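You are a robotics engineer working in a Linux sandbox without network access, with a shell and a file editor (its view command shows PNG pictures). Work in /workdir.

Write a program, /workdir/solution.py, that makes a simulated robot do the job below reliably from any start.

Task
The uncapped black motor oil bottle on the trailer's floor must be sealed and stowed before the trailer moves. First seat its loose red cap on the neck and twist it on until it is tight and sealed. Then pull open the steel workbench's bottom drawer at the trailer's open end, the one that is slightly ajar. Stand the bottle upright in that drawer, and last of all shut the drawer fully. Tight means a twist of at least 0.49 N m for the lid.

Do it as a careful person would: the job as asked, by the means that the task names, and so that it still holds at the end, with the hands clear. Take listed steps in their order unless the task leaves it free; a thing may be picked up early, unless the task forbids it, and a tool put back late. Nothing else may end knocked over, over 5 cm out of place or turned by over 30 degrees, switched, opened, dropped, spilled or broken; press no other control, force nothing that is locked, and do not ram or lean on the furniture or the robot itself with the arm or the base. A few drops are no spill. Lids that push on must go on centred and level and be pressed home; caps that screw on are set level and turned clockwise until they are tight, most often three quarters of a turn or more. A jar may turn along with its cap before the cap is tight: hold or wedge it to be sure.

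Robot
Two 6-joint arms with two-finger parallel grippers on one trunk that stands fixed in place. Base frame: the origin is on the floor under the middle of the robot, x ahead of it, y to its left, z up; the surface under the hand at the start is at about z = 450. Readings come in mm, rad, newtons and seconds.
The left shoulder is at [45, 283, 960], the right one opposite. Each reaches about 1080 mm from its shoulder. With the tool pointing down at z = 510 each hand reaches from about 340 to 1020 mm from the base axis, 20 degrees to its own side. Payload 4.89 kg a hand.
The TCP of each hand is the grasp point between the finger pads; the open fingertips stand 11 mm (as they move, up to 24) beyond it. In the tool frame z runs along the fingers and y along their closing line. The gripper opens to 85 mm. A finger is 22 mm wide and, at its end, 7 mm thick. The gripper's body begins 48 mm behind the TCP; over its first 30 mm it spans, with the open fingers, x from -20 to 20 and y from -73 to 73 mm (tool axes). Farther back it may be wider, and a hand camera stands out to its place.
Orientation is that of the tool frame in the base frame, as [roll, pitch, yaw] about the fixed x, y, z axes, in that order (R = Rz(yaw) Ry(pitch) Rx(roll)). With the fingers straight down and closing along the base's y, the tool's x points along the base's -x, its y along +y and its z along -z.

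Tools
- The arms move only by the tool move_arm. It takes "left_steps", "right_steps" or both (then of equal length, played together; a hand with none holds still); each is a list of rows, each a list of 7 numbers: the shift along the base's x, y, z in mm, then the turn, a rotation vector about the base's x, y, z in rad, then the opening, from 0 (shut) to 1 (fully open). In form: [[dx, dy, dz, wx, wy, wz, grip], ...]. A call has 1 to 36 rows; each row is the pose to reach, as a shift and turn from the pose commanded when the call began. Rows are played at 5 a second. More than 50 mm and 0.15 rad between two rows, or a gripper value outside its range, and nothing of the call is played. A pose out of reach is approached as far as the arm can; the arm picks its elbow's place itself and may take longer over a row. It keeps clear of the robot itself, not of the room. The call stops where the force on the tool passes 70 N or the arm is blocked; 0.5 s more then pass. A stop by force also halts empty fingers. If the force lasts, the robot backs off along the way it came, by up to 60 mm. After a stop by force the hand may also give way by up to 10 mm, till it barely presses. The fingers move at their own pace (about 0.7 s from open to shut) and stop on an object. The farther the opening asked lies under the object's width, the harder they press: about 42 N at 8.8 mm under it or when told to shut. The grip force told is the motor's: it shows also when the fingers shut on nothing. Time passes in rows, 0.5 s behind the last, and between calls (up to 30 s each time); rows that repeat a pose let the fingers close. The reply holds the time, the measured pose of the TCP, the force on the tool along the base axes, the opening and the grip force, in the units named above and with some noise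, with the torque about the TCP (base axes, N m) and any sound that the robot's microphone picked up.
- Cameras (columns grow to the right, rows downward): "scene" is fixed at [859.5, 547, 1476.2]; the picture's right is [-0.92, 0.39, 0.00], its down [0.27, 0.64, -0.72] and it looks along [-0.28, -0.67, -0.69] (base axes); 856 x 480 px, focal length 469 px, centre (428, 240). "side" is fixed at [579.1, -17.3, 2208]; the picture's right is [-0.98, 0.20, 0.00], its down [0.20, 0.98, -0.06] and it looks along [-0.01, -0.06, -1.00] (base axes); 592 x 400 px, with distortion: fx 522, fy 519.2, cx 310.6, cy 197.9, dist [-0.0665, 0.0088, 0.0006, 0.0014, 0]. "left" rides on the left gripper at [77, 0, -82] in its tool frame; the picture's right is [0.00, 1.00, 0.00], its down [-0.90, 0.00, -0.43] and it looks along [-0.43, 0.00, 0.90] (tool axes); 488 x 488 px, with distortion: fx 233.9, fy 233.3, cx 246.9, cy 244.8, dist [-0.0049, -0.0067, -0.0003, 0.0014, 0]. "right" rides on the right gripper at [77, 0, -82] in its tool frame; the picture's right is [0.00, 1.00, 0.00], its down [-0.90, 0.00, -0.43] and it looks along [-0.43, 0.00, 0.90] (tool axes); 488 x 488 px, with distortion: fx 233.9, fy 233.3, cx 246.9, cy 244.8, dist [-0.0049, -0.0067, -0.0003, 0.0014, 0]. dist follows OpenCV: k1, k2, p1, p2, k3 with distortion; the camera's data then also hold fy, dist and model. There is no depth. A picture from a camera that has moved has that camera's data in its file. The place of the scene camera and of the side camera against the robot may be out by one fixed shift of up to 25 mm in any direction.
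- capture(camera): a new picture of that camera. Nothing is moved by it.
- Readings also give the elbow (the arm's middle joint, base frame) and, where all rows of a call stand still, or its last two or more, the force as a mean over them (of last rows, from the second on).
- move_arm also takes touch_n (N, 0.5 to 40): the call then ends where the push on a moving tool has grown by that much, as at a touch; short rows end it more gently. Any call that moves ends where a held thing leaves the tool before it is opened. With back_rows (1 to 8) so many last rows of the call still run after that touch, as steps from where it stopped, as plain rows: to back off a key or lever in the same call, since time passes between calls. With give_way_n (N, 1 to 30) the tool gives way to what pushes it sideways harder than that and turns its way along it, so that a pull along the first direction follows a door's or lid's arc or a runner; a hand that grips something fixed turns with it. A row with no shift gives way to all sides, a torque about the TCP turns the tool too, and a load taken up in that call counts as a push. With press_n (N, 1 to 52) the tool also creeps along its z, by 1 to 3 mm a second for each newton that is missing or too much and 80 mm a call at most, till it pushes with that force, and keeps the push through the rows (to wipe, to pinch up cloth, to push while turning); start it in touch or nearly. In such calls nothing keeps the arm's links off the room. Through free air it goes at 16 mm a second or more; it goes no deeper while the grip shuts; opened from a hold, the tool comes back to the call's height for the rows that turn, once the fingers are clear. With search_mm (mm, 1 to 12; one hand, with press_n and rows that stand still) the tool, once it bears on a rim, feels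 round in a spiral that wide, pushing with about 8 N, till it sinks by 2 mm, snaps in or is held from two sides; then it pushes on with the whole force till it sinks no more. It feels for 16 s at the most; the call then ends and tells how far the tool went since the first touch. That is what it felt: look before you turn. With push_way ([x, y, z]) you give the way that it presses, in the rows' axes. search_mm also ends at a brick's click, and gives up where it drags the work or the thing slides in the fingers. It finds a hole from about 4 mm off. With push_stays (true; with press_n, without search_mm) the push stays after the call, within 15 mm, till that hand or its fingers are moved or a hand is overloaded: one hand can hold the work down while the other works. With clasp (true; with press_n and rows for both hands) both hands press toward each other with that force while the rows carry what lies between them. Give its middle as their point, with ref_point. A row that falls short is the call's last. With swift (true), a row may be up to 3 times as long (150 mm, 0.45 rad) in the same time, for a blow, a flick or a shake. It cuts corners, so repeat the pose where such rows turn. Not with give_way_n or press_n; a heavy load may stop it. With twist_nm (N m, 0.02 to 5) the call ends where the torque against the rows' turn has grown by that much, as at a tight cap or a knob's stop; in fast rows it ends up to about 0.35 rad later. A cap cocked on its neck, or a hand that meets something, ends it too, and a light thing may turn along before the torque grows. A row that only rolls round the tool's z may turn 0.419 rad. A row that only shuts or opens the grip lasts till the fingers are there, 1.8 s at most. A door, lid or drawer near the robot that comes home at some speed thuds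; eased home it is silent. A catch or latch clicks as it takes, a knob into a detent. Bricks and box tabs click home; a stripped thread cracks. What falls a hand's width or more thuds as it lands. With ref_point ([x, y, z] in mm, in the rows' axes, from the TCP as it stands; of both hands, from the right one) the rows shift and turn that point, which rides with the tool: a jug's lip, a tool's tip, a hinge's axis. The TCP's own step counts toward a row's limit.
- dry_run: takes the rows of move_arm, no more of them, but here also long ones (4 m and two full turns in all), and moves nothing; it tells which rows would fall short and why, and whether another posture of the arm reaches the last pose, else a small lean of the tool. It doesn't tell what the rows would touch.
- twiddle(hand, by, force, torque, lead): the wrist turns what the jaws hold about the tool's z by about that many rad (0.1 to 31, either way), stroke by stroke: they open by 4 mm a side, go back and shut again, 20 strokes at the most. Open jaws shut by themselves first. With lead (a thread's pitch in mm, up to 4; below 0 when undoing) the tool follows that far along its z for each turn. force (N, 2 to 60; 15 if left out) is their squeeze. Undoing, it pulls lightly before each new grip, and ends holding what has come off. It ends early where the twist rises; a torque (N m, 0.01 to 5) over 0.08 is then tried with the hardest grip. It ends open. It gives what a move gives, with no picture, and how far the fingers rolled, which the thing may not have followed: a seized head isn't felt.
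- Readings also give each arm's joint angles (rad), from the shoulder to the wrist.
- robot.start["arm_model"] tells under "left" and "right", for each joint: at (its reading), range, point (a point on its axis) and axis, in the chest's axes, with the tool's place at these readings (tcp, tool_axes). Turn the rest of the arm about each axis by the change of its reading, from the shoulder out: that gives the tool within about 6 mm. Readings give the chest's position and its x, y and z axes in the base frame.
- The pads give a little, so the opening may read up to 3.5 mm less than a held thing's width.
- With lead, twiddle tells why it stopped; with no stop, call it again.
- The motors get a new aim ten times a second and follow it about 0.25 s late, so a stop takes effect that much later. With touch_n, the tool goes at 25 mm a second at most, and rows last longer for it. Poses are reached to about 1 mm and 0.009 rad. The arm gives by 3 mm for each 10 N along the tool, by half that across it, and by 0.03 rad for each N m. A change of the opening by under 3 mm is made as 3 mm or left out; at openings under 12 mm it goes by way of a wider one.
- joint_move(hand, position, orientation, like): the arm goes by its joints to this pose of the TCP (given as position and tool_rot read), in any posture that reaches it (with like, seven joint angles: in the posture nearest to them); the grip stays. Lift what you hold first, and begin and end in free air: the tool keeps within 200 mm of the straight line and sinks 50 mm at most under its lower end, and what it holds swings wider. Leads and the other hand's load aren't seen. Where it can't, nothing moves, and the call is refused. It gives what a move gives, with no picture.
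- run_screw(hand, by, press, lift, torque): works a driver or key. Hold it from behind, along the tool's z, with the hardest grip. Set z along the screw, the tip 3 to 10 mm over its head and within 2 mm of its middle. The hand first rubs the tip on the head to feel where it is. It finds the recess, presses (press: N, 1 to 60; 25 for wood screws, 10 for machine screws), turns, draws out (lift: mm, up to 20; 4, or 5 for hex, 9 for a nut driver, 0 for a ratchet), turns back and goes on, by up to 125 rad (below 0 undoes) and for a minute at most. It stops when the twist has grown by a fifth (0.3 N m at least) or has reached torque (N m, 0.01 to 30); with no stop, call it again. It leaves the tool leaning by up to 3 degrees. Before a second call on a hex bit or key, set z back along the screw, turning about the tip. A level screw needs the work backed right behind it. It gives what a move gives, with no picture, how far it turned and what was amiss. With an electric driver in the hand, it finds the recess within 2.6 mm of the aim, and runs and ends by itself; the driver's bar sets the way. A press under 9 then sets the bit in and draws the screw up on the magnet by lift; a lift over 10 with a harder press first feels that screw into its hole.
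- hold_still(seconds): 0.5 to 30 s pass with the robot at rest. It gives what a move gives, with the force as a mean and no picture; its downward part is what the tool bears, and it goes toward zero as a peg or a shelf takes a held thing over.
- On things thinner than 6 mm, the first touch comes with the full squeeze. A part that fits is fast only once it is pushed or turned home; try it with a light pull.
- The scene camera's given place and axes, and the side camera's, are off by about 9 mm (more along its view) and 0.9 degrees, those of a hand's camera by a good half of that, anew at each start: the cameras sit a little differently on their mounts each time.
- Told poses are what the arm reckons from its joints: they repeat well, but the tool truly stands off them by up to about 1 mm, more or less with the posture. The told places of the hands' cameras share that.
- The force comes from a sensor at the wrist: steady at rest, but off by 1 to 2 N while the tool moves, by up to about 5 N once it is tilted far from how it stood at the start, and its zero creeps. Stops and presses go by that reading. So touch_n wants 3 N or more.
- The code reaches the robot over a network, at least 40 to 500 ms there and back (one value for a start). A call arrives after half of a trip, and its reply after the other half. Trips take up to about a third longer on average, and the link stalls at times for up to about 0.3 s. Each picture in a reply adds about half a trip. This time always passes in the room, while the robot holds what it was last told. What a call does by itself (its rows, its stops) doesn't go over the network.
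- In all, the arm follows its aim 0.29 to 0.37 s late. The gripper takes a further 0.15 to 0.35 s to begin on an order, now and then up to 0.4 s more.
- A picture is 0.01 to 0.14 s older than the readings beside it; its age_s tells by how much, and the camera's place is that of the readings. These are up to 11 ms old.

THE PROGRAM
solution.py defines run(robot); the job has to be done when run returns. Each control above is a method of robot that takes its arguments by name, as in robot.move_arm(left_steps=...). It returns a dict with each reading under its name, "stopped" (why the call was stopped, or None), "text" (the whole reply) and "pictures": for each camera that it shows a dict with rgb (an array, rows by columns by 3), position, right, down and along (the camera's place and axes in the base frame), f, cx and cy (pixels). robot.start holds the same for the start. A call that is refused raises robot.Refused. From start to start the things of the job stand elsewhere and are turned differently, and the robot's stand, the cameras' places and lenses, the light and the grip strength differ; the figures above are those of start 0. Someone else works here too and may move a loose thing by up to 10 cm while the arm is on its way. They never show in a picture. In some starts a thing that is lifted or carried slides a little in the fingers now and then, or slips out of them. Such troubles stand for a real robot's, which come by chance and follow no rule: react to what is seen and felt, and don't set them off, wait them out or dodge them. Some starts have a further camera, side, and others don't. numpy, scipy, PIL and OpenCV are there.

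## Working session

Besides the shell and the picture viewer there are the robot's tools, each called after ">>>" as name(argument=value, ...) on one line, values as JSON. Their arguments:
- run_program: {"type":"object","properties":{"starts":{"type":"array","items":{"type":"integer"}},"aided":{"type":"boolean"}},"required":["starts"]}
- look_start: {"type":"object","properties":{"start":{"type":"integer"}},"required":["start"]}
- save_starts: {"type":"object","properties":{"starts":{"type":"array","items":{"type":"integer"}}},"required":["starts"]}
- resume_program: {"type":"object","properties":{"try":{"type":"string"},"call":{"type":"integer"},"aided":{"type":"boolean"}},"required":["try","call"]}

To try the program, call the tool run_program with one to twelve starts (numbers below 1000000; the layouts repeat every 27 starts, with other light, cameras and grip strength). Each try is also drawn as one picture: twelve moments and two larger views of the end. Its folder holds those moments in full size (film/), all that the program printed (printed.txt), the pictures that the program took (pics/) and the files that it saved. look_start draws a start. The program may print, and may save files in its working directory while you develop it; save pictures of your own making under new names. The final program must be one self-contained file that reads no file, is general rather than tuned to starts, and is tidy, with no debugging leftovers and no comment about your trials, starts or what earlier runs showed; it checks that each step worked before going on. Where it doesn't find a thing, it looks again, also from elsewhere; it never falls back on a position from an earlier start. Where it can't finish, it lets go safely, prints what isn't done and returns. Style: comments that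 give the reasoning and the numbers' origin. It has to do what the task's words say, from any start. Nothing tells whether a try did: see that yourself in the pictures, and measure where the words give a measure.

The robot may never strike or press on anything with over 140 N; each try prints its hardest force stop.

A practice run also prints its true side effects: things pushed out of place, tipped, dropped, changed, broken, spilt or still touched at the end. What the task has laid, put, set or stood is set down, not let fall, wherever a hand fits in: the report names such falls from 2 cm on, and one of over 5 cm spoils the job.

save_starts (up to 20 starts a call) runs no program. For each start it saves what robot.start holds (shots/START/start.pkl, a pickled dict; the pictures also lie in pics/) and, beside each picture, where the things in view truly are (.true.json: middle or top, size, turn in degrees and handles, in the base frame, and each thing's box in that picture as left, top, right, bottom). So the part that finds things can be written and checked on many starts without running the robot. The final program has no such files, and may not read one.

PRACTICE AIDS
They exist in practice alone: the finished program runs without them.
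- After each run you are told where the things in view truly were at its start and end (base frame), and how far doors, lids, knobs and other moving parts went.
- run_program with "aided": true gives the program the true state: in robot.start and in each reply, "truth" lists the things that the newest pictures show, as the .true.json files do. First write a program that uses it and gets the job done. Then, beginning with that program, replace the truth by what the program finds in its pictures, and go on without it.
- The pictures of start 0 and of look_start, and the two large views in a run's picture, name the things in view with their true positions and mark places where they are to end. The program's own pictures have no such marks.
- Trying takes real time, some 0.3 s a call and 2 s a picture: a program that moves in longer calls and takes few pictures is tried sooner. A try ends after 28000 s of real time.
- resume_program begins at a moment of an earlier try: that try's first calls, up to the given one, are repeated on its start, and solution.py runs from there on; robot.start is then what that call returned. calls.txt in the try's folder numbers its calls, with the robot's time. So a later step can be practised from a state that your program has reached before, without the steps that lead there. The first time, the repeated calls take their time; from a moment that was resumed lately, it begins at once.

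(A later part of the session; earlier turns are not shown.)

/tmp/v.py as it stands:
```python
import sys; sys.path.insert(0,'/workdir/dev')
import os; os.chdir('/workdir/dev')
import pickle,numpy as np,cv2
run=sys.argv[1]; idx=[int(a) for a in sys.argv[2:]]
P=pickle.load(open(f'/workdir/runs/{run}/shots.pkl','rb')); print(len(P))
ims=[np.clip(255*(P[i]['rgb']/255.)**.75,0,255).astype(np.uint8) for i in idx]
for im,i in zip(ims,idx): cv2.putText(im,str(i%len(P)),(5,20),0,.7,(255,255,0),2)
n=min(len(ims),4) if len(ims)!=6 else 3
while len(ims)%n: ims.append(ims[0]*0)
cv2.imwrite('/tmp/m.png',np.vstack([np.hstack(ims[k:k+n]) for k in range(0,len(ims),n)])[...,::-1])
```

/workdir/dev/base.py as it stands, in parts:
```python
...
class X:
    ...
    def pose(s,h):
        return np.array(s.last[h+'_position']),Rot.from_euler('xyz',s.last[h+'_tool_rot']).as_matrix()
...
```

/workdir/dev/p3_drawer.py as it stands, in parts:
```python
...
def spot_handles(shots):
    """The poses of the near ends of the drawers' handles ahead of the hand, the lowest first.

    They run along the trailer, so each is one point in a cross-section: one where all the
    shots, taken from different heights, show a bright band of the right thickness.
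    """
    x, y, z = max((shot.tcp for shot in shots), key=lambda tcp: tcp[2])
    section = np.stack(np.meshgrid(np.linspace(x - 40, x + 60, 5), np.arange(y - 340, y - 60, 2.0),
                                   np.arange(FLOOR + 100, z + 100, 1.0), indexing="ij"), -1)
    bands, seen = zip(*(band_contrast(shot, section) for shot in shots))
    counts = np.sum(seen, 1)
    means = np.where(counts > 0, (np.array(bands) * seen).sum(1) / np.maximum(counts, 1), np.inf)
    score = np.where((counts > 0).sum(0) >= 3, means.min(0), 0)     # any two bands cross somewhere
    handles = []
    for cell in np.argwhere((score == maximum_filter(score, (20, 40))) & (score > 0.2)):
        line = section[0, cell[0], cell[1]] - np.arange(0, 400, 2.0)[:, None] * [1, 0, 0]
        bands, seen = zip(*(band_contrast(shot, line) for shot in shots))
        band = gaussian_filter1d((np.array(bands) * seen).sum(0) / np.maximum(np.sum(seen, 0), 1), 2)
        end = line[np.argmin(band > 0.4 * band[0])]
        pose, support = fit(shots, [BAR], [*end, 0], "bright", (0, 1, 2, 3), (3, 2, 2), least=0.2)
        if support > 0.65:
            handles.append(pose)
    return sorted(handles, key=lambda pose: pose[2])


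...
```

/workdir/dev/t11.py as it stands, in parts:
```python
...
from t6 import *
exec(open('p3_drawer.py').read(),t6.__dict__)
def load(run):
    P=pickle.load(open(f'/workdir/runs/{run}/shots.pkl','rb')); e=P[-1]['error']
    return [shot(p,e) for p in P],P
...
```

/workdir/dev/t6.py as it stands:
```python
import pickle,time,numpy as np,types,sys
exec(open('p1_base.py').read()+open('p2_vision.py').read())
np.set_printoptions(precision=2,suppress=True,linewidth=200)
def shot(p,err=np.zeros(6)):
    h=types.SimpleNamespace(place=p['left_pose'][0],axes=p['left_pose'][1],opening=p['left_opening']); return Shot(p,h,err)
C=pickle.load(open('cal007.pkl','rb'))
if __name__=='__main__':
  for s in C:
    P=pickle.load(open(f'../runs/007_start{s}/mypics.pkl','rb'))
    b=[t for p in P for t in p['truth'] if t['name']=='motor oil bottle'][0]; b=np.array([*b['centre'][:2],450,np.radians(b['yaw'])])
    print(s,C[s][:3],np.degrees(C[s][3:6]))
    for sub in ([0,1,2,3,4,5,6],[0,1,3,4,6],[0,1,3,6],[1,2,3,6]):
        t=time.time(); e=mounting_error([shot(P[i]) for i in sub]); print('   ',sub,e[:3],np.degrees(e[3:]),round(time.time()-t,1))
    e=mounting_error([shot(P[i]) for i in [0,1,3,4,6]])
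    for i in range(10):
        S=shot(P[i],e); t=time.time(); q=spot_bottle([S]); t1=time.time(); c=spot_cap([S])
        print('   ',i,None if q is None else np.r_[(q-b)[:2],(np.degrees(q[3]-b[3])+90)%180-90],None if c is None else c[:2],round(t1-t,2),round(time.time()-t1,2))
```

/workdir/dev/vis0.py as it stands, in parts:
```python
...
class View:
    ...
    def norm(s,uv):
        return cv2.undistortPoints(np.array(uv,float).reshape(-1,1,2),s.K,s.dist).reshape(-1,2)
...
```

>>> run_program(starts=[2,3,4,5,6,7,8,9,10,11,12,13], aided=true)

```text
start 2: the program ran to its end; ended at 444 s after 258 calls; force stops 0; side effects: none; picture: runs/016_start2/film.png
truly, at the start (base frame, mm): motor oil bottle middle [636.0, 101.0, 561.0], turned -79.0 degrees; steel workbench near bottom drawer middle [713.0, -532.0, 696.0], slid to 40.0 (shut 0.0, open 320.0); tie-down strap middle [375.0, -479.0, 975.0]
truly, at the end (base frame, mm): steel workbench near bottom drawer middle [713.0, -572.0, 696.0], slid to 0.0 (shut 0.0, open 320.0); tie-down strap middle [375.0, -479.0, 975.0]; steel workbench near second drawer middle [713.0, -581.0, 907.0], slid to 0.0 (shut 0.0, open 320.0)
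truly, parts that move: steel workbench near bottom drawer slides from 0 (shut) to 320 (open) mm: 40 at the start, 0 to 319.8 on the way, 0 at the end; steel workbench near third drawer slides from 0 (shut) to 320 (open) mm: 0 at the start, 0 to 0 on the way, 0 at the end; steel workbench near fourth drawer slides from 0 (shut) to 320 (open) mm: 0 at the start, 0 to 0 on the way, 0 at the end; steel workbench near second drawer slides from 0 (shut) to 320 (open) mm: 0 at the start, 0 to 0 on the way, 0 at the end
Cap tight: 0.70 N m after 4.4 rad.
Trouble: open_drawer the drawers' handles are nowhere to be seen
Drawer open: 319 mm.
Trouble: shut_drawer the drawers' handles are nowhere to be seen
Trouble: shut_drawer the drawers' handles are nowhere to be seen
Trouble: shut_drawer the drawers' handles are nowhere to be seen
Not done: shut_drawer

start 3: the program ran to its end; ended at 334 s after 155 calls; force stops 0; side effects: none; picture: runs/016_start3/film.png
truly, at the start (base frame, mm): motor oil bottle middle [708.0, 229.0, 561.0], turned -180.0 degrees; steel workbench near bottom drawer middle [713.0, -532.0, 696.0], slid to 40.0 (shut 0.0, open 320.0); steel workbench near bottom drawer inside top [713.0, -595.0, 610.0], turned -180.0 degrees; tie-down strap middle [375.0, -479.0, 975.0]
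truly, at the end (base frame, mm): steel workbench near bottom drawer middle [713.0, -572.0, 696.0], slid to 0.0 (shut 0.0, open 320.0); tie-down strap middle [375.0, -479.0, 975.0]
truly, parts that move: steel workbench near bottom drawer slides from 0 (shut) to 320 (open) mm: 40 at the start, -0 to 319.8 on the way, 0 at the end; steel workbench near third drawer slides from 0 (shut) to 320 (open) mm: 0 at the start, 0 to 0 on the way, 0 at the end; steel workbench near fourth drawer slides from 0 (shut) to 320 (open) mm: 0 at the start, 0 to 0 on the way, 0 at the end; steel workbench near second drawer slides from 0 (shut) to 320 (open) mm: 0 at the start, 0 to 0 on the way, 0 at the end; steel workbench near top drawer slides from 0 (shut) to 320 (open) mm: 0 at the start, 0 to 0 on the way, 0 at the end
Cap tight: 0.73 N m after 4.4 rad.
Drawer open: 320 mm.
Drawer shut: flush within 2.0 mm.

start 4: the program ran to its end; ended at 328 s after 151 calls; force stops 0; side effects: none; picture: runs/016_start4/film.png
truly, at the start (base frame, mm): motor oil bottle middle [620.0, 77.0, 561.0], turned -85.0 degrees; steel workbench near bottom drawer middle [713.0, -532.0, 696.0], slid to 40.0 (shut 0.0, open 320.0); steel workbench near bottom drawer inside top [713.0, -595.0, 610.0], turned -180.0 degrees; tie-down strap middle [375.0, -479.0, 975.0]
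truly, at the end (base frame, mm): motor oil bottle middle [555.0, -625.0, 721.0], turned 45.0 degrees; steel workbench near bottom drawer middle [713.0, -572.0, 696.0], slid to 0.0 (shut 0.0, open 320.0); tie-down strap middle [375.0, -479.0, 975.0]
truly, parts that move: steel workbench near bottom drawer slides from 0 (shut) to 320 (open) mm: 40 at the start, 0 to 319.8 on the way, 0 at the end; steel workbench near third drawer slides from 0 (shut) to 320 (open) mm: 0 at the start, 0 to 0 on the way, 0 at the end; steel workbench near fourth drawer slides from 0 (shut) to 320 (open) mm: 0 at the start, 0 to 0 on the way, 0 at the end; steel workbench near second drawer slides from 0 (shut) to 320 (open) mm: 0 at the start, 0 to 0 on the way, 0 at the end; steel workbench near top drawer slides from 0 (shut) to 320 (open) mm: 0 at the start, 0 to 0 on the way, 0 at the end
Cap tight: 0.74 N m after 4.4 rad.
Drawer open: 319 mm.
Drawer shut: flush within 1.6 mm.

start 5: the program ran to its end; ended at 329 s after 157 calls; force stops 0; side effects: none; picture: runs/016_start5/film.png
truly, at the start (base frame, mm): motor oil bottle middle [516.0, 45.0, 561.0], turned 61.0 degrees; steel workbench near bottom drawer middle [713.0, -532.0, 696.0], slid to 40.0 (shut 0.0, open 320.0); steel workbench near bottom drawer inside top [713.0, -595.0, 610.0], turned -180.0 degrees; tie-down strap middle [375.0, -479.0, 975.0]; bottle jack box middle [478.0, 628.0, 1105.0], turned -84.0 degrees
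truly, at the end (base frame, mm): motor oil bottle middle [553.0, -623.0, 721.0], turned 45.0 degrees; steel workbench near bottom drawer middle [713.0, -572.0, 696.0], slid to 0.0 (shut 0.0, open 320.0); tie-down strap middle [375.0, -479.0, 975.0]
truly, parts that move: steel workbench near bottom drawer slides from 0 (shut) to 320 (open) mm: 40 at the start, 0 to 319.8 on the way, 0 at the end; steel workbench near third drawer slides from 0 (shut) to 320 (open) mm: 0 at the start, 0 to 0 on the way, 0 at the end; steel workbench near fourth drawer slides from 0 (shut) to 320 (open) mm: 0 at the start, 0 to 0 on the way, 0 at the end; steel workbench near second drawer slides from 0 (shut) to 320 (open) mm: 0 at the start, 0 to 0 on the way, 0 at the end; steel workbench near top drawer slides from 0 (shut) to 320 (open) mm: 0 at the start, 0 to 0 on the way, 0 at the end
Cap tight: 0.78 N m after 4.3 rad.
Drawer open: 318 mm.
Drawer shut: flush within 1.6 mm.

start 6: the program ran to its end; ended at 311 s after 150 calls; force stops 0; side effects: none; picture: runs/016_start6/film.png
truly, at the start (base frame, mm): motor oil bottle middle [518.0, 69.0, 561.0], turned -52.0 degrees; steel workbench near bottom drawer middle [713.0, -532.0, 696.0], slid to 40.0 (shut 0.0, open 320.0); tie-down strap middle [375.0, -479.0, 975.0]
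truly, at the end (base frame, mm): motor oil bottle middle [552.0, -622.0, 721.0], turned 44.0 degrees; steel workbench near bottom drawer middle [713.0, -572.0, 696.0], slid to 0.0 (shut 0.0, open 320.0); tie-down strap middle [375.0, -479.0, 975.0]
truly, parts that move: steel workbench near bottom drawer slides from 0 (shut) to 320 (open) mm: 40 at the start, 0 to 319.8 on the way, 0 at the end; steel workbench near third drawer slides from 0 (shut) to 320 (open) mm: 0 at the start, 0 to 0 on the way, 0 at the end; steel workbench near fourth drawer slides from 0 (shut) to 320 (open) mm: 0 at the start, 0 to 0 on the way, 0 at the end; steel workbench near second drawer slides from 0 (shut) to 320 (open) mm: 0 at the start, 0 to 0 on the way, 0 at the end; steel workbench near top drawer slides from 0 (shut) to 320 (open) mm: 0 at the start, 0 to 0 on the way, 0 at the end
Cap tight: 0.70 N m after 4.4 rad.
Drawer open: 318 mm.
Drawer shut: flush within 0.9 mm.

start 7: the program ran to its end; ended at 312 s after 152 calls; force stops 0; side effects: none; picture: runs/016_start7/film.png
truly, at the start (base frame, mm): motor oil bottle middle [579.0, 128.0, 561.0], turned 113.0 degrees; steel workbench near bottom drawer middle [713.0, -532.0, 696.0], slid to 40.0 (shut 0.0, open 320.0); steel workbench near bottom drawer inside top [713.0, -595.0, 610.0], turned -180.0 degrees; tie-down strap middle [375.0, -479.0, 975.0]
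truly, at the end (base frame, mm): motor oil bottle middle [564.0, -553.0, 721.0], turned -136.0 degrees; steel workbench near bottom drawer middle [713.0, -572.0, 696.0], slid to 0.0 (shut 0.0, open 320.0); tie-down strap middle [375.0, -479.0, 975.0]
truly, parts that move: steel workbench near bottom drawer slides from 0 (shut) to 320 (open) mm: 40 at the start, 0 to 319.8 on the way, 0 at the end; steel workbench near third drawer slides from 0 (shut) to 320 (open) mm: 0 at the start, 0 to 0 on the way, 0 at the end; steel workbench near fourth drawer slides from 0 (shut) to 320 (open) mm: 0 at the start, 0 to 0 on the way, 0 at the end; steel workbench near second drawer slides from 0 (shut) to 320 (open) mm: 0 at the start, 0 to 0 on the way, 0 at the end; steel workbench near top drawer slides from 0 (shut) to 320 (open) mm: 0 at the start, 0 to 0 on the way, 0 at the end
Cap tight: 0.77 N m after 4.4 rad.
Drawer open: 319 mm.
Drawer shut: flush within 1.7 mm.

start 8: the program ran to its end; ended at 342 s after 154 calls; force stops 0; side effects: none; picture: runs/016_start8/film.png
truly, at the start (base frame, mm): motor oil bottle middle [508.0, 22.0, 561.0], turned 96.0 degrees; steel workbench near bottom drawer middle [713.0, -532.0, 696.0], slid to 40.0 (shut 0.0, open 320.0); steel workbench near bottom drawer inside top [713.0, -595.0, 610.0], turned -180.0 degrees; tie-down strap middle [375.0, -479.0, 975.0]
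truly, at the end (base frame, mm): steel workbench near bottom drawer middle [713.0, -572.0, 696.0], slid to 0.0 (shut 0.0, open 320.0); tie-down strap middle [375.0, -479.0, 975.0]
truly, parts that move: steel workbench near bottom drawer slides from 0 (shut) to 320 (open) mm: 40 at the start, 0 to 319.8 on the way, 0 at the end; steel workbench near third drawer slides from 0 (shut) to 320 (open) mm: 0 at the start, 0 to 0 on the way, 0 at the end; steel workbench near second drawer slides from 0 (shut) to 320 (open) mm: 0 at the start, 0 to 0 on the way, 0 at the end; steel workbench near fourth drawer slides from 0 (shut) to 320 (open) mm: 0 at the start, 0 to 0 on the way, 0 at the end
Cap tight: 0.70 N m after 4.4 rad.
Drawer open: 319 mm.
Drawer shut: flush within 1.4 mm.

start 9: the program ran to its end; ended at 309 s after 153 calls; force stops 0; side effects: none; picture: runs/016_start9/film.png
truly, at the start (base frame, mm): motor oil bottle middle [748.0, 128.0, 561.0], turned -167.0 degrees; steel workbench near bottom drawer middle [713.0, -532.0, 696.0], slid to 40.0 (shut 0.0, open 320.0); steel workbench near bottom drawer inside top [713.0, -595.0, 610.0], turned -180.0 degrees; tie-down strap middle [375.0, -479.0, 975.0]
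truly, at the end (base frame, mm): steel workbench near bottom drawer middle [713.0, -572.0, 696.0], slid to 0.0 (shut 0.0, open 320.0); tie-down strap middle [375.0, -479.0, 975.0]
truly, parts that move: steel workbench near bottom drawer slides from 0 (shut) to 320 (open) mm: 40 at the start, -0 to 319.8 on the way, 0 at the end; generator starter handle slides from 0 (shut) to 280 (open) mm: -0 at the start, -0 to -0 on the way, -0 at the end; generator ignition switch turns from 0 (shut) to 50 (open) degrees: -0 at the start, -0 to -0 on the way, -0 at the end; steel workbench near third drawer slides from 0 (shut) to 320 (open) mm: 0 at the start, 0 to 0 on the way, 0 at the end; steel workbench near fourth drawer slides from 0 (shut) to 320 (open) mm: 0 at the start, 0 to 0 on the way, 0 at the end; steel workbench near second drawer slides from 0 (shut) to 320 (open) mm: 0 at the start, 0 to 0 on the way, 0 at the end; steel workbench near top drawer slides from 0 (shut) to 320 (open) mm: 0 at the start, 0 to 0 on the way, 0 at the end
Cap tight: 0.72 N m after 4.4 rad.
Drawer open: 320 mm.
Drawer shut: flush within 0.8 mm.

start 10: the program ran to its end; ended at 302 s after 153 calls; force stops 0; side effects: none; picture: runs/016_start10/film.png
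truly, at the start (base frame, mm): motor oil bottle middle [601.0, -36.0, 561.0], turned 66.0 degrees; steel workbench near bottom drawer middle [713.0, -532.0, 696.0], slid to 40.0 (shut 0.0, open 320.0); steel workbench near bottom drawer inside top [713.0, -595.0, 610.0], turned -180.0 degrees; tie-down strap middle [375.0, -479.0, 975.0]; steel workbench near third drawer middle [713.0, -588.0, 1039.0], slid to 0.0 (shut 0.0, open 320.0); steel workbench near fourth drawer middle [713.0, -586.0, 1148.0], slid to 0.0 (shut 0.0, open 320.0); steel workbench near second drawer middle [713.0, -581.0, 907.0], slid to 0.0 (shut 0.0, open 320.0); steel workbench near top drawer middle [713.0, -588.0, 1258.0], slid to 0.0 (shut 0.0, open 320.0); power cord middle [296.0, -574.0, 716.0]; hitch ball middle [615.0, -446.0, 664.0], turned -160.0 degrees
truly, at the end (base frame, mm): motor oil bottle middle [553.0, -626.0, 721.0], turned 45.0 degrees; steel workbench near bottom drawer middle [713.0, -572.0, 696.0], slid to 0.0 (shut 0.0, open 320.0); tie-down strap middle [375.0, -479.0, 975.0]
truly, parts that move: steel workbench near bottom drawer slides from 0 (shut) to 320 (open) mm: 40 at the start, -0 to 319.8 on the way, 0 at the end; steel workbench near third drawer slides from 0 (shut) to 320 (open) mm: 0 at the start, 0 to 0 on the way, 0 at the end; steel workbench near fourth drawer slides from 0 (shut) to 320 (open) mm: 0 at the start, 0 to 0 on the way, 0 at the end; steel workbench near second drawer slides from 0 (shut) to 320 (open) mm: 0 at the start, 0 to 0 on the way, 0 at the end; steel workbench near top drawer slides from 0 (shut) to 320 (open) mm: 0 at the start, 0 to 0 on the way, 0 at the end
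Cap tight: 0.73 N m after 4.4 rad.
Drawer open: 319 mm.
Drawer shut: flush within 1.4 mm.

start 11: the program ran to its end; ended at 311 s after 155 calls; force stops 0; side effects: none; picture: runs/016_start11/film.png
truly, at the start (base frame, mm): motor oil bottle middle [701.0, 167.0, 561.0], turned -91.0 degrees; steel workbench near bottom drawer middle [713.0, -532.0, 696.0], slid to 40.0 (shut 0.0, open 320.0); steel workbench near bottom drawer inside top [713.0, -595.0, 610.0], turned -180.0 degrees; tie-down strap middle [375.0, -479.0, 975.0]; bottle jack box middle [478.0, 628.0, 1105.0], turned -84.0 degrees; plywood board middle [830.0, 592.0, 880.0], turned -80.0 degrees
truly, at the end (base frame, mm): motor oil bottle middle [553.0, -621.0, 721.0], turned -135.0 degrees; steel workbench near bottom drawer middle [713.0, -572.0, 696.0], slid to 0.0 (shut 0.0, open 320.0); tie-down strap middle [375.0, -479.0, 975.0]
truly, parts that move: steel workbench near bottom drawer slides from 0 (shut) to 320 (open) mm: 40 at the start, -0 to 319.8 on the way, 0 at the end; generator starter handle slides from 0 (shut) to 280 (open) mm: -0 at the start, -0 to -0 on the way, -0 at the end; steel workbench near third drawer slides from 0 (shut) to 320 (open) mm: 0 at the start, 0 to 0 on the way, 0 at the end; steel workbench near fourth drawer slides from 0 (shut) to 320 (open) mm: 0 at the start, 0 to 0 on the way, 0 at the end; steel workbench near second drawer slides from 0 (shut) to 320 (open) mm: 0 at the start, 0 to 0 on the way, 0 at the end; steel workbench near top drawer slides from 0 (shut) to 320 (open) mm: 0 at the start, 0 to 0 on the way, 0 at the end
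Cap tight: 0.75 N m after 4.4 rad.
Drawer open: 320 mm.
Drawer shut: flush within 1.4 mm.

start 12: the program ran to its end; ended at 311 s after 153 calls; force stops 0; side effects: none; picture: runs/016_start12/film.png
truly, at the start (base frame, mm): motor oil bottle middle [517.0, 12.0, 561.0], turned 156.0 degrees; steel workbench near bottom drawer middle [713.0, -532.0, 696.0], slid to 40.0 (shut 0.0, open 320.0); tie-down strap middle [375.0, -479.0, 975.0]
truly, at the end (base frame, mm): motor oil bottle middle [553.0, -624.0, 721.0], turned -135.0 degrees; steel workbench near bottom drawer middle [713.0, -572.0, 696.0], slid to 0.0 (shut 0.0, open 320.0); tie-down strap middle [375.0, -479.0, 975.0]
truly, parts that move: steel workbench near bottom drawer slides from 0 (shut) to 320 (open) mm: 40 at the start, 0 to 319.8 on the way, 0 at the end; steel workbench near third drawer slides from 0 (shut) to 320 (open) mm: 0 at the start, 0 to 0 on the way, 0 at the end; steel workbench near fourth drawer slides from 0 (shut) to 320 (open) mm: 0 at the start, 0 to 0 on the way, 0 at the end; steel workbench near second drawer slides from 0 (shut) to 320 (open) mm: 0 at the start, 0 to 0 on the way, 0 at the end; steel workbench near top drawer slides from 0 (shut) to 320 (open) mm: 0 at the start, 0 to 0 on the way, 0 at the end
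Cap tight: 0.70 N m after 4.4 rad.
Drawer open: 318 mm.
Drawer shut: flush within 0.9 mm.

start 13: the program ran to its end; ended at 393 s after 204 calls; force stops 0; side effects: none; picture: runs/016_start13/film.png
truly, at the start (base frame, mm): motor oil bottle middle [698.0, 57.0, 561.0], turned -50.0 degrees; steel workbench near bottom drawer middle [713.0, -532.0, 696.0], slid to 40.0 (shut 0.0, open 320.0); steel workbench near bottom drawer inside top [713.0, -595.0, 610.0], turned -180.0 degrees; tie-down strap middle [375.0, -479.0, 975.0]
truly, at the end (base frame, mm): motor oil bottle middle [554.0, -623.0, 721.0], turned 45.0 degrees; steel workbench near bottom drawer middle [713.0, -572.0, 696.0], slid to 0.0 (shut 0.0, open 320.0); tie-down strap middle [375.0, -479.0, 975.0]
truly, parts that move: steel workbench near bottom drawer slides from 0 (shut) to 320 (open) mm: 40 at the start, 0 to 319.8 on the way, 0 at the end; steel workbench near third drawer slides from 0 (shut) to 320 (open) mm: 0 at the start, 0 to 0 on the way, 0 at the end; steel workbench near fourth drawer slides from 0 (shut) to 320 (open) mm: 0 at the start, 0 to 0 on the way, 0 at the end; steel workbench near second drawer slides from 0 (shut) to 320 (open) mm: 0 at the start, 0 to 0 on the way, 0 at the end; steel workbench near top drawer slides from 0 (shut) to 320 (open) mm: 0 at the start, 0 to 0 on the way, 0 at the end
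Trouble: cap_bottle a thing is no longer where it was seen
Cap tight: 0.70 N m after 4.4 rad.
Drawer open: 319 mm.
Drawer shut: flush within 1.4 mm.
```

```bash
cd /workdir/dev; cat > stat.py <<'E'
import sys,glob,pickle,numpy as np,re
for d in sorted(glob.glob(f'/workdir/runs/{sys.argv[1]}_start*'),key=lambda s:int(s.split('start')[1])):
    P=pickle.load(open(d+'/shots.pkl','rb')); L=open(d+'/log.txt').read()
    def track(name):
        out=[]
        for i,p in enumerate(P):
            for t in p['truth'] or []:
                if t['name']==name:
                    c=t['centre']
                    if not out or np.linalg.norm(np.subtract(c,out[-1][1]))>8 or abs(t['tilt']-out[-1][2])>1: out.append((i,[int(a) for a in c],t['tilt']))
        return out
    print(d.split('/')[-1],'slid',re.findall(r'# slid (.*)',L),'seat',re.findall(r'# seat \w+ (\S{4})',L),'search' in L,'home',re.findall(r'# home (\S+ \S+ \S+)',L),'down',re.findall(r'# down \S+ (\[.*?\])',L))
    if len(sys.argv)>2:
        print('    bottle',track('motor oil bottle')); print('    lid',track('lid'))
E
mv stat.py st.py; python3 st.py 016 1 | cut -c1-330
```

```text
016_start2 slid ['0.9 -0.8', '1.2 -0.8'] seat ['15.0'] False home ['20 True True', '20 True False', '40 True False', '20 True False', '40 True False'] down ['[ 554.65 -304.87  610.44]']
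    bottle [(0, [636, 101, 561], 0), (6, [590, 73, 561], 0), (36, [588, 72, 576], 0), (37, [588, 71, 999], 1), (38, [552, -302, 1000], 1), (39, [552, -301, 748], 1), (40, [550, -296, 721], 0), (41, [550, -616, 721], 0)]
    lid [(1, [500, 250, 461], 0), (13, [589, 72, 711], 0), (14, [589, 73, 668], 0), (36, [589, 72, 680], 0), (37, [589, 72, 1103], 1), (38, [554, -303, 1104], 1), (39, [553, -303, 852], 1), (40, [550, -296, 826], 0), (53, [550, -616, 826], 0)]
016_start3 slid ['0.4 -0.4', '0.3 0.2'] seat ['15.1'] False home ['20 True True'] down ['[ 553.15 -295.27  610.34]']
    bottle [(0, [708, 229, 561], 0), (6, [591, 77, 561], 0), (23, [590, 76, 576], 0), (24, [590, 76, 997], 0), (25, [553, -295, 997], 0), (26, [553, -295, 747], 0), (27, [553, -295, 721], 0), (28, [553, -615, 721], 0)]
    lid [(1, [500, 250, 461], 0), (13, [591, 76, 710], 0), (14, [590, 77, 669], 0), (23, [590, 76, 680], 0), (24, [590, 76, 1101], 0), (25, [553, -295, 1101], 0), (26, [553, -295, 851], 0), (27, [553, -295, 826], 0), (31, [553, -615, 826], 0)]
016_start4 slid ['0.2 -0.5', '1.2 -1.2'] seat ['14.1'] False home ['20 True True'] down ['[ 554.15 -303.97  609.84]']
    bottle [(0, [620, 77, 561], 0), (6, [589, 74, 561], 0), (23, [591, 74, 576], 0), (24, [591, 74, 998], 0), (25, [555, -306, 998], 0), (26, [555, -306, 748], 0), (27, [555, -305, 721], 0), (28, [555, -625, 721], 0)]
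    lid [(1, [500, 250, 461], 0), (13, [592, 74, 710], 0), (14, [590, 74, 669], 0), (23, [591, 74, 680], 0), (24, [591, 74, 1103], 0), (25, [555, -305, 1103], 0), (26, [555, -305, 852], 0), (27, [555, -305, 826], 0)]
016_start5 slid ['0.8 -1.7', '0.8 -0.6'] seat ['14.5'] False home ['20 True True'] down ['[ 553.25 -303.37  610.54]']
    bottle [(0, [516, 45, 561], 0), (6, [590, 75, 561], 0), (23, [589, 75, 576], 0), (24, [589, 75, 997], 0), (25, [554, -304, 996], 0), (26, [554, -304, 747], 0), (27, [553, -304, 721], 0), (28, [553, -623, 721], 0)]
    lid [(1, [500, 250, 461], 0), (13, [590, 75, 710], 0), (14, [590, 75, 669], 0), (23, [589, 75, 680], 0), (24, [589, 75, 1101], 0), (25, [554, -304, 1101], 0), (26, [554, -304, 851], 0), (27, [553, -304, 826], 0)]
016_start6 slid ['0.6 -0.5', '1.2 -1.0'] seat ['14.7'] False home ['20 True True'] down ['[ 552.85 -302.77  609.64]']
    bottle [(0, [518, 69, 561], 0), (6, [587, 75, 561], 0), (23, [587, 75, 576], 0), (24, [587, 74, 998], 0), (25, [553, -302, 998], 0), (26, [553, -304, 747], 0), (27, [552, -302, 721], 0), (28, [552, -622, 721], 0)]
    lid [(1, [500, 250, 461], 0), (13, [588, 74, 710], 0), (14, [587, 75, 669], 0), (23, [587, 74, 680], 0), (24, [587, 74, 1103], 0), (25, [553, -302, 1103], 0), (26, [553, -304, 852], 0), (27, [552, -302, 826], 0)]
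016_start7 slid ['1.3 -0.9', '0.8 -0.3'] seat ['15.0'] False home ['20 True True'] down ['[ 563.35 -233.87  610.24]']
    bottle [(0, [579, 128, 561], 0), (6, [590, 76, 561], 0), (23, [588, 75, 576], 0), (24, [587, 76, 998], 0), (25, [565, -234, 998], 0), (26, [563, -233, 748], 0), (27, [564, -233, 721], 0), (28, [564, -553, 721], 0)]
    lid [(1, [500, 250, 461], 0), (13, [589, 77, 710], 1), (14, [589, 77, 669], 0), (23, [588, 75, 680], 0), (24, [587, 75, 1102], 0), (25, [564, -234, 1102], 0), (26, [563, -234, 852], 0), (27, [564, -233, 826], 0), (28, [564, -553, 826], 0)]
016_start8 slid ['1.2 -0.6', '1.1 -0.6'] seat ['14.7'] False home ['20 True True'] down ['[ 565.05 -294.47  610.34]']
    bottle [(0, [508, 22, 561], 0), (6, [588, 73, 561], 0), (23, [589, 74, 576], 0), (24, [589, 74, 998], 0), (25, [564, -294, 998], 0), (26, [565, -293, 748], 0), (27, [564, -293, 721], 0), (28, [564, -612, 721], 0)]
    lid [(1, [500, 250, 461], 0), (13, [590, 73, 710], 1), (14, [589, 73, 669], 0), (23, [589, 74, 680], 0), (24, [590, 74, 1102], 0), (25, [563, -294, 1102], 0), (26, [564, -293, 852], 0), (27, [564, -293, 826], 0), (30, [564, -612, 826], 0)]
016_start9 slid ['0.8 -0.2', '1.6 -0.9'] seat ['15.1'] False home ['20 True True'] down ['[ 554.25 -304.87  610.54]']
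    bottle [(0, [748, 128, 561], 0), (6, [590, 74, 561], 0), (23, [590, 74, 576], 0), (24, [589, 73, 997], 0), (25, [554, -305, 997], 0), (26, [555, -305, 748], 0), (27, [553, -305, 721], 0), (28, [553, -625, 721], 0)]
    lid [(1, [500, 250, 461], 0), (13, [591, 76, 710], 0), (14, [591, 74, 669], 0), (23, [590, 74, 680], 0), (24, [590, 74, 1102], 0), (25, [554, -304, 1101], 0), (26, [555, -304, 852], 0), (27, [553, -305, 826], 0)]
016_start10 slid ['0.7 -0.6', '1.0 -0.6'] seat ['14.8'] False home ['20 True True'] down ['[ 554.25 -303.97  610.64]']
    bottle [(0, [601, -36, 561], 0), (6, [591, 77, 561], 0), (23, [590, 75, 576], 0), (24, [590, 75, 998], 1), (25, [555, -305, 998], 1), (26, [554, -305, 748], 1), (27, [553, -306, 721], 0), (28, [553, -626, 721], 0)]
    lid [(1, [500, 250, 461], 0), (13, [591, 76, 709], 0), (14, [591, 77, 669], 0), (23, [590, 76, 680], 0), (24, [590, 76, 1102], 1), (25, [555, -304, 1102], 1), (26, [554, -304, 852], 1), (27, [553, -306, 826], 0)]
016_start11 slid ['1.4 -0.5', '1.2 -0.8'] seat ['14.9'] False home ['20 True True'] down ['[ 554.75 -302.47  610.14]']
    bottle [(0, [701, 167, 561], 0), (6, [590, 75, 561], 0), (23, [590, 76, 576], 0), (24, [590, 76, 998], 0), (25, [553, -303, 998], 0), (26, [554, -302, 747], 0), (27, [553, -301, 721], 0), (28, [553, -621, 721], 0)]
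    lid [(1, [500, 250, 461], 0), (13, [591, 76, 710], 0), (14, [591, 75, 669], 0), (23, [590, 75, 680], 0), (24, [590, 76, 1102], 0), (25, [553, -303, 1102], 0), (26, [554, -302, 852], 0), (27, [553, -301, 826], 0)]
016_start12 slid ['1.1 -0.5', '1.2 -0.1'] seat ['15.5'] False home ['20 True True'] down ['[ 553.25 -303.87  610.44]']
    bottle [(0, [517, 12, 561], 0), (6, [589, 74, 561], 0), (23, [588, 73, 576], 0), (24, [588, 74, 998], 0), (25, [553, -304, 998], 0), (26, [553, -304, 747], 0), (27, [553, -304, 721], 0), (28, [553, -624, 721], 0)]
    lid [(1, [500, 250, 461], 0), (13, [590, 73, 710], 0), (14, [589, 73, 669], 0), (23, [588, 73, 680], 0), (24, [588, 73, 1102], 0), (25, [554, -304, 1102], 0), (26, [554, -304, 851], 0), (27, [553, -304, 826], 0)]
016_start13 slid ['2.0 -2.0', '1.3 -1.5'] seat ['14.2'] False home ['20 True True'] down ['[ 553.15 -303.77  609.74]']
    bottle [(0, [698, 57, 561], 0), (6, [598, 67, 562], 0), (8, [590, 74, 561], 0), (36, [588, 75, 575], 0), (37, [588, 75, 998], 0), (38, [553, -304, 997], 0), (39, [553, -304, 748], 0), (40, [554, -304, 721], 0), (41, [554, -623, 721], 0)]
    lid [(1, [500, 250, 461], 0), (26, [589, 76, 710], 0), (27, [589, 76, 668], 0), (36, [588, 75, 680], 0), (37, [588, 75, 1102], 0), (38, [553, -303, 1101], 0), (39, [553, -304, 852], 0), (40, [554, -304, 826], 0)]
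```

```bash
cd /workdir/dev; grep -n "shot\|#" ../runs/016_start2/log.txt | tr -d '\n' | cut -c1-1500; python3 /tmp/v.py 016_start2 14 15 16 17 18 19 20 21
```

```text
3:3 t=4.6 cap_bottle>survey>shot_from>travel>move left n=4 {} p=[619.6, 100.1, 949.8] F=[-0.2, -0.2, 0.1] T=[0.0, -0.03, -0.02] o=85.3 q6=0.311  4:   shot 05:5 t=8.4 cap_bottle>survey>shot_from>travel>move left n=14 {} p=[559.9, 129.8, 850.1] F=[0.7, 0.7, 0.2] T=[-0.1, 0.09, -0.07] o=85.3 q6=1.977  6:   shot 17:7 t=12.9 cap_bottle>survey>shot_from>travel>move left n=17 {} p=[480.0, 120.3, 829.9] F=[-0.6, -0.6, -1.1] T=[0.03, -0.04, -0.08] o=85.3 q6=0.25  8:   shot 29:9 t=17.3 cap_bottle>survey>shot_from>travel>move left n=17 {} p=[600.1, 80.1, 850.4] F=[-0.6, 0.0, 0.1] T=[-0.02, -0.11, -0.02] o=85.3 q6=-1.33  10:   shot 311:11 t=20.0 cap_bottle>survey>shot_from>travel>move left n=8 {} p=[620.0, 59.4, 860.0] F=[0.1, -0.6, 0.3] T=[0.09, 0.0, 0.01] o=85.3 q6=-2.189  12:   shot 413:13 t=26.4 cap_bottle>place_bottle>hover>shot_from>travel>move left n=11 {} p=[635.9, 100.7, 727.6] F=[-0.3, -0.2, 0.3] T=[0.01, -0.06, 0.0] o=85.3 q6=-1.072  14:   shot 525:25 t=53.2 cap_bottle>place_bottle>hover>shot_from>travel>move left n=1 {} p=[590.2, 75.6, 727.8] F=[-0.5, 0.1, 0.1] T=[-0.01, -0.08, -0.03] o=84.8 q6=1.143  26:   shot 632:32 t=70.1 cap_bottle>find_neck>shot_from>travel>move left n=10 {} p=[589.8, 72.6, 728.0] F=[-0.2, -0.2, 0.1] T=[0.03, -0.03, -0.03] o=84.8 q6=2.464  33:   shot 734:34 t=74.5 cap_bottle>find_neck>shot_from>travel>move left n=17 {} p=[589.9, 72.6, 728.2] F=[0.1, 0.0, 0.2] T=[0.0, -0.01, -0.03] o=84.8 q6=0.145  35:35 t=76.5 cap_bottle>find_neck>shot_from>travel>move 
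68
```

View /tmp/m.png

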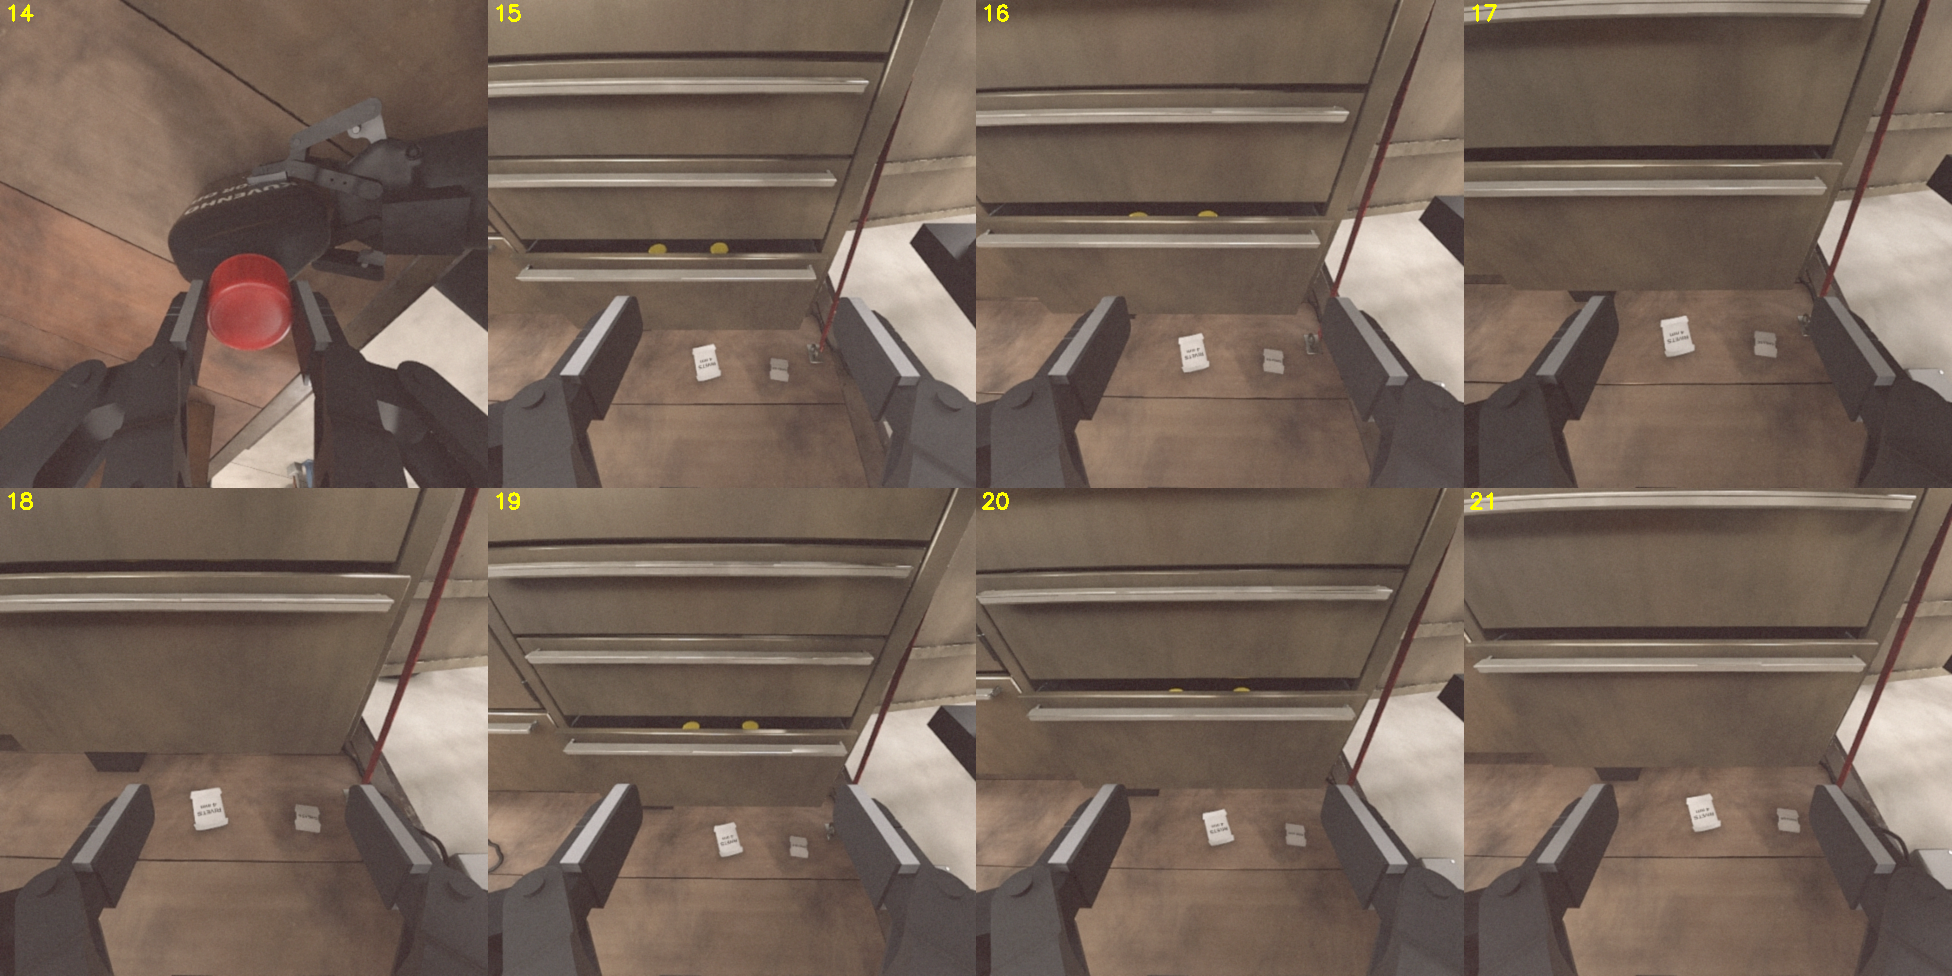

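```bash
cd /workdir/dev; cat > t13.py <<'E'
import glob,sys
import t6
from t6 import *
t6.DEBUG=0
src=open('p3_drawer.py').read().replace("        if support > ","        REP.append((round(float(score[tuple(cell)]),2),pose[:3].round(1).tolist(),round(support,2)))\n        if support > ")
t6.REP=[]; exec(src,t6.__dict__)
def groups(run):
    P=pickle.load(open(f'{run}/shots.pkl','rb')); e=P[-1]['error']
    I=[i for i,p in enumerate(P) if p['left_pose'][1][1,2]<-.9 and p['left_pose'][0][2]>1030]
    for i in I:
        if i+3<len(P): yield i,[shot(p,e) for p in P[i:i+4]]
for run in sorted(sum([glob.glob(f'/workdir/runs/{a}*') for a in sys.argv[1:]],[])):
    for i,S in groups(run):
        t6.REP.clear(); H=t6.spot_handles(S); print(run.split('/')[-1],i,len(H),sorted(t6.REP,key=lambda r:r[1][2]))
E
python3 t13.py 016 | cut -c1-220
```

```text
016_start10 15 2 [(0.68, [471.7, -369.7, 836.8], 0.99), (0.55, [471.9, -408.5, 987.1], 0.92)]
016_start10 28 2 [(0.55, [471.9, -409.7, 836.7], 0.98), (0.51, [461.8, -408.2, 987.1], 0.87)]
016_start11 15 2 [(0.59, [472.1, -367.4, 836.5], 0.99), (0.53, [461.7, -406.8, 986.4], 0.9)]
016_start11 28 2 [(0.52, [471.9, -408.2, 835.8], 0.97), (0.5, [472.1, -406.7, 986.4], 0.95)]
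016_start12 15 2 [(0.66, [470.2, -369.8, 836.4], 0.99), (0.5, [471.1, -406.9, 987.5], 0.97)]
016_start12 28 2 [(0.52, [470.8, -408.9, 837.1], 0.98), (0.49, [470.7, -408.0, 987.3], 0.92)]
016_start13 28 2 [(0.62, [469.7, -369.4, 836.1], 0.98), (0.41, [459.9, -408.0, 986.5], 0.8)]
016_start13 41 2 [(0.59, [469.8, -409.3, 835.9], 0.97), (0.44, [470.2, -408.4, 986.4], 0.87)]
016_start2 15 1 [(0.64, [470.8, -370.2, 836.8], 0.95)]
016_start2 19 1 [(0.62, [471.4, -369.8, 836.9], 0.95)]
016_start2 24 1 [(0.62, [471.5, -369.4, 837.2], 0.97)]
016_start2 28 2 [(0.62, [471.4, -369.5, 837.1], 0.95), (0.24, [472.2, -408.5, 987.5], 0.93)]
016_start2 41 1 [(0.5, [471.6, -409.4, 837.3], 0.98)]
016_start2 45 1 [(0.49, [472.1, -409.1, 837.4], 0.98)]
016_start2 50 1 [(0.54, [471.7, -409.2, 837.3], 0.99)]
016_start2 54 1 [(0.54, [472.2, -408.8, 837.5], 0.95)]
016_start2 59 1 [(0.54, [471.5, -409.7, 837.0], 0.98)]
016_start2 63 1 [(0.52, [472.1, -409.2, 837.3], 0.97)]
016_start3 15 2 [(0.69, [470.1, -369.9, 835.9], 0.98), (0.56, [470.3, -410.5, 986.1], 0.89)]
016_start3 28 2 [(0.63, [469.9, -411.1, 835.5], 0.98), (0.58, [460.4, -409.3, 986.5], 0.88)]
016_start4 15 2 [(0.61, [471.7, -369.1, 836.6], 0.99), (0.54, [471.5, -407.9, 986.9], 0.86)]
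016_start4 28 2 [(0.43, [472.0, -408.6, 836.8], 0.98), (0.47, [461.8, -406.5, 987.1], 0.86)]
016_start5 15 2 [(0.59, [471.1, -370.0, 835.8], 0.98), (0.47, [461.3, -408.0, 986.8], 0.94)]
016_start5 28 2 [(0.59, [471.5, -409.6, 836.0], 0.98), (0.47, [461.1, -408.1, 986.6], 0.92)]
016_start6 15 2 [(0.62, [470.6, -369.2, 836.1], 0.99), (0.54, [471.6, -407.4, 986.7], 0.93)]
016_start6 28 2 [(0.48, [470.6, -409.0, 835.8], 0.98), (0.53, [470.9, -408.3, 986.2], 0.98)]
016_start7 15 2 [(0.61, [470.4, -369.6, 836.4], 0.99), (0.52, [471.0, -408.0, 987.1], 0.92)]
016_start7 28 2 [(0.52, [471.0, -408.7, 836.7], 0.97), (0.5, [461.0, -407.2, 987.2], 0.9)]
016_start8 15 2 [(0.65, [471.8, -369.0, 837.1], 0.98), (0.56, [471.8, -408.1, 987.3], 0.96)]
016_start8 28 2 [(0.55, [471.3, -410.2, 836.5], 0.98), (0.56, [471.4, -408.7, 987.2], 0.92)]
016_start9 15 2 [(0.62, [470.9, -368.6, 836.4], 0.98), (0.53, [471.2, -408.2, 986.5], 0.98)]
016_start9 28 2 [(0.6, [471.4, -408.2, 836.6], 0.97), (0.5, [471.4, -407.6, 986.8], 0.96)]
```

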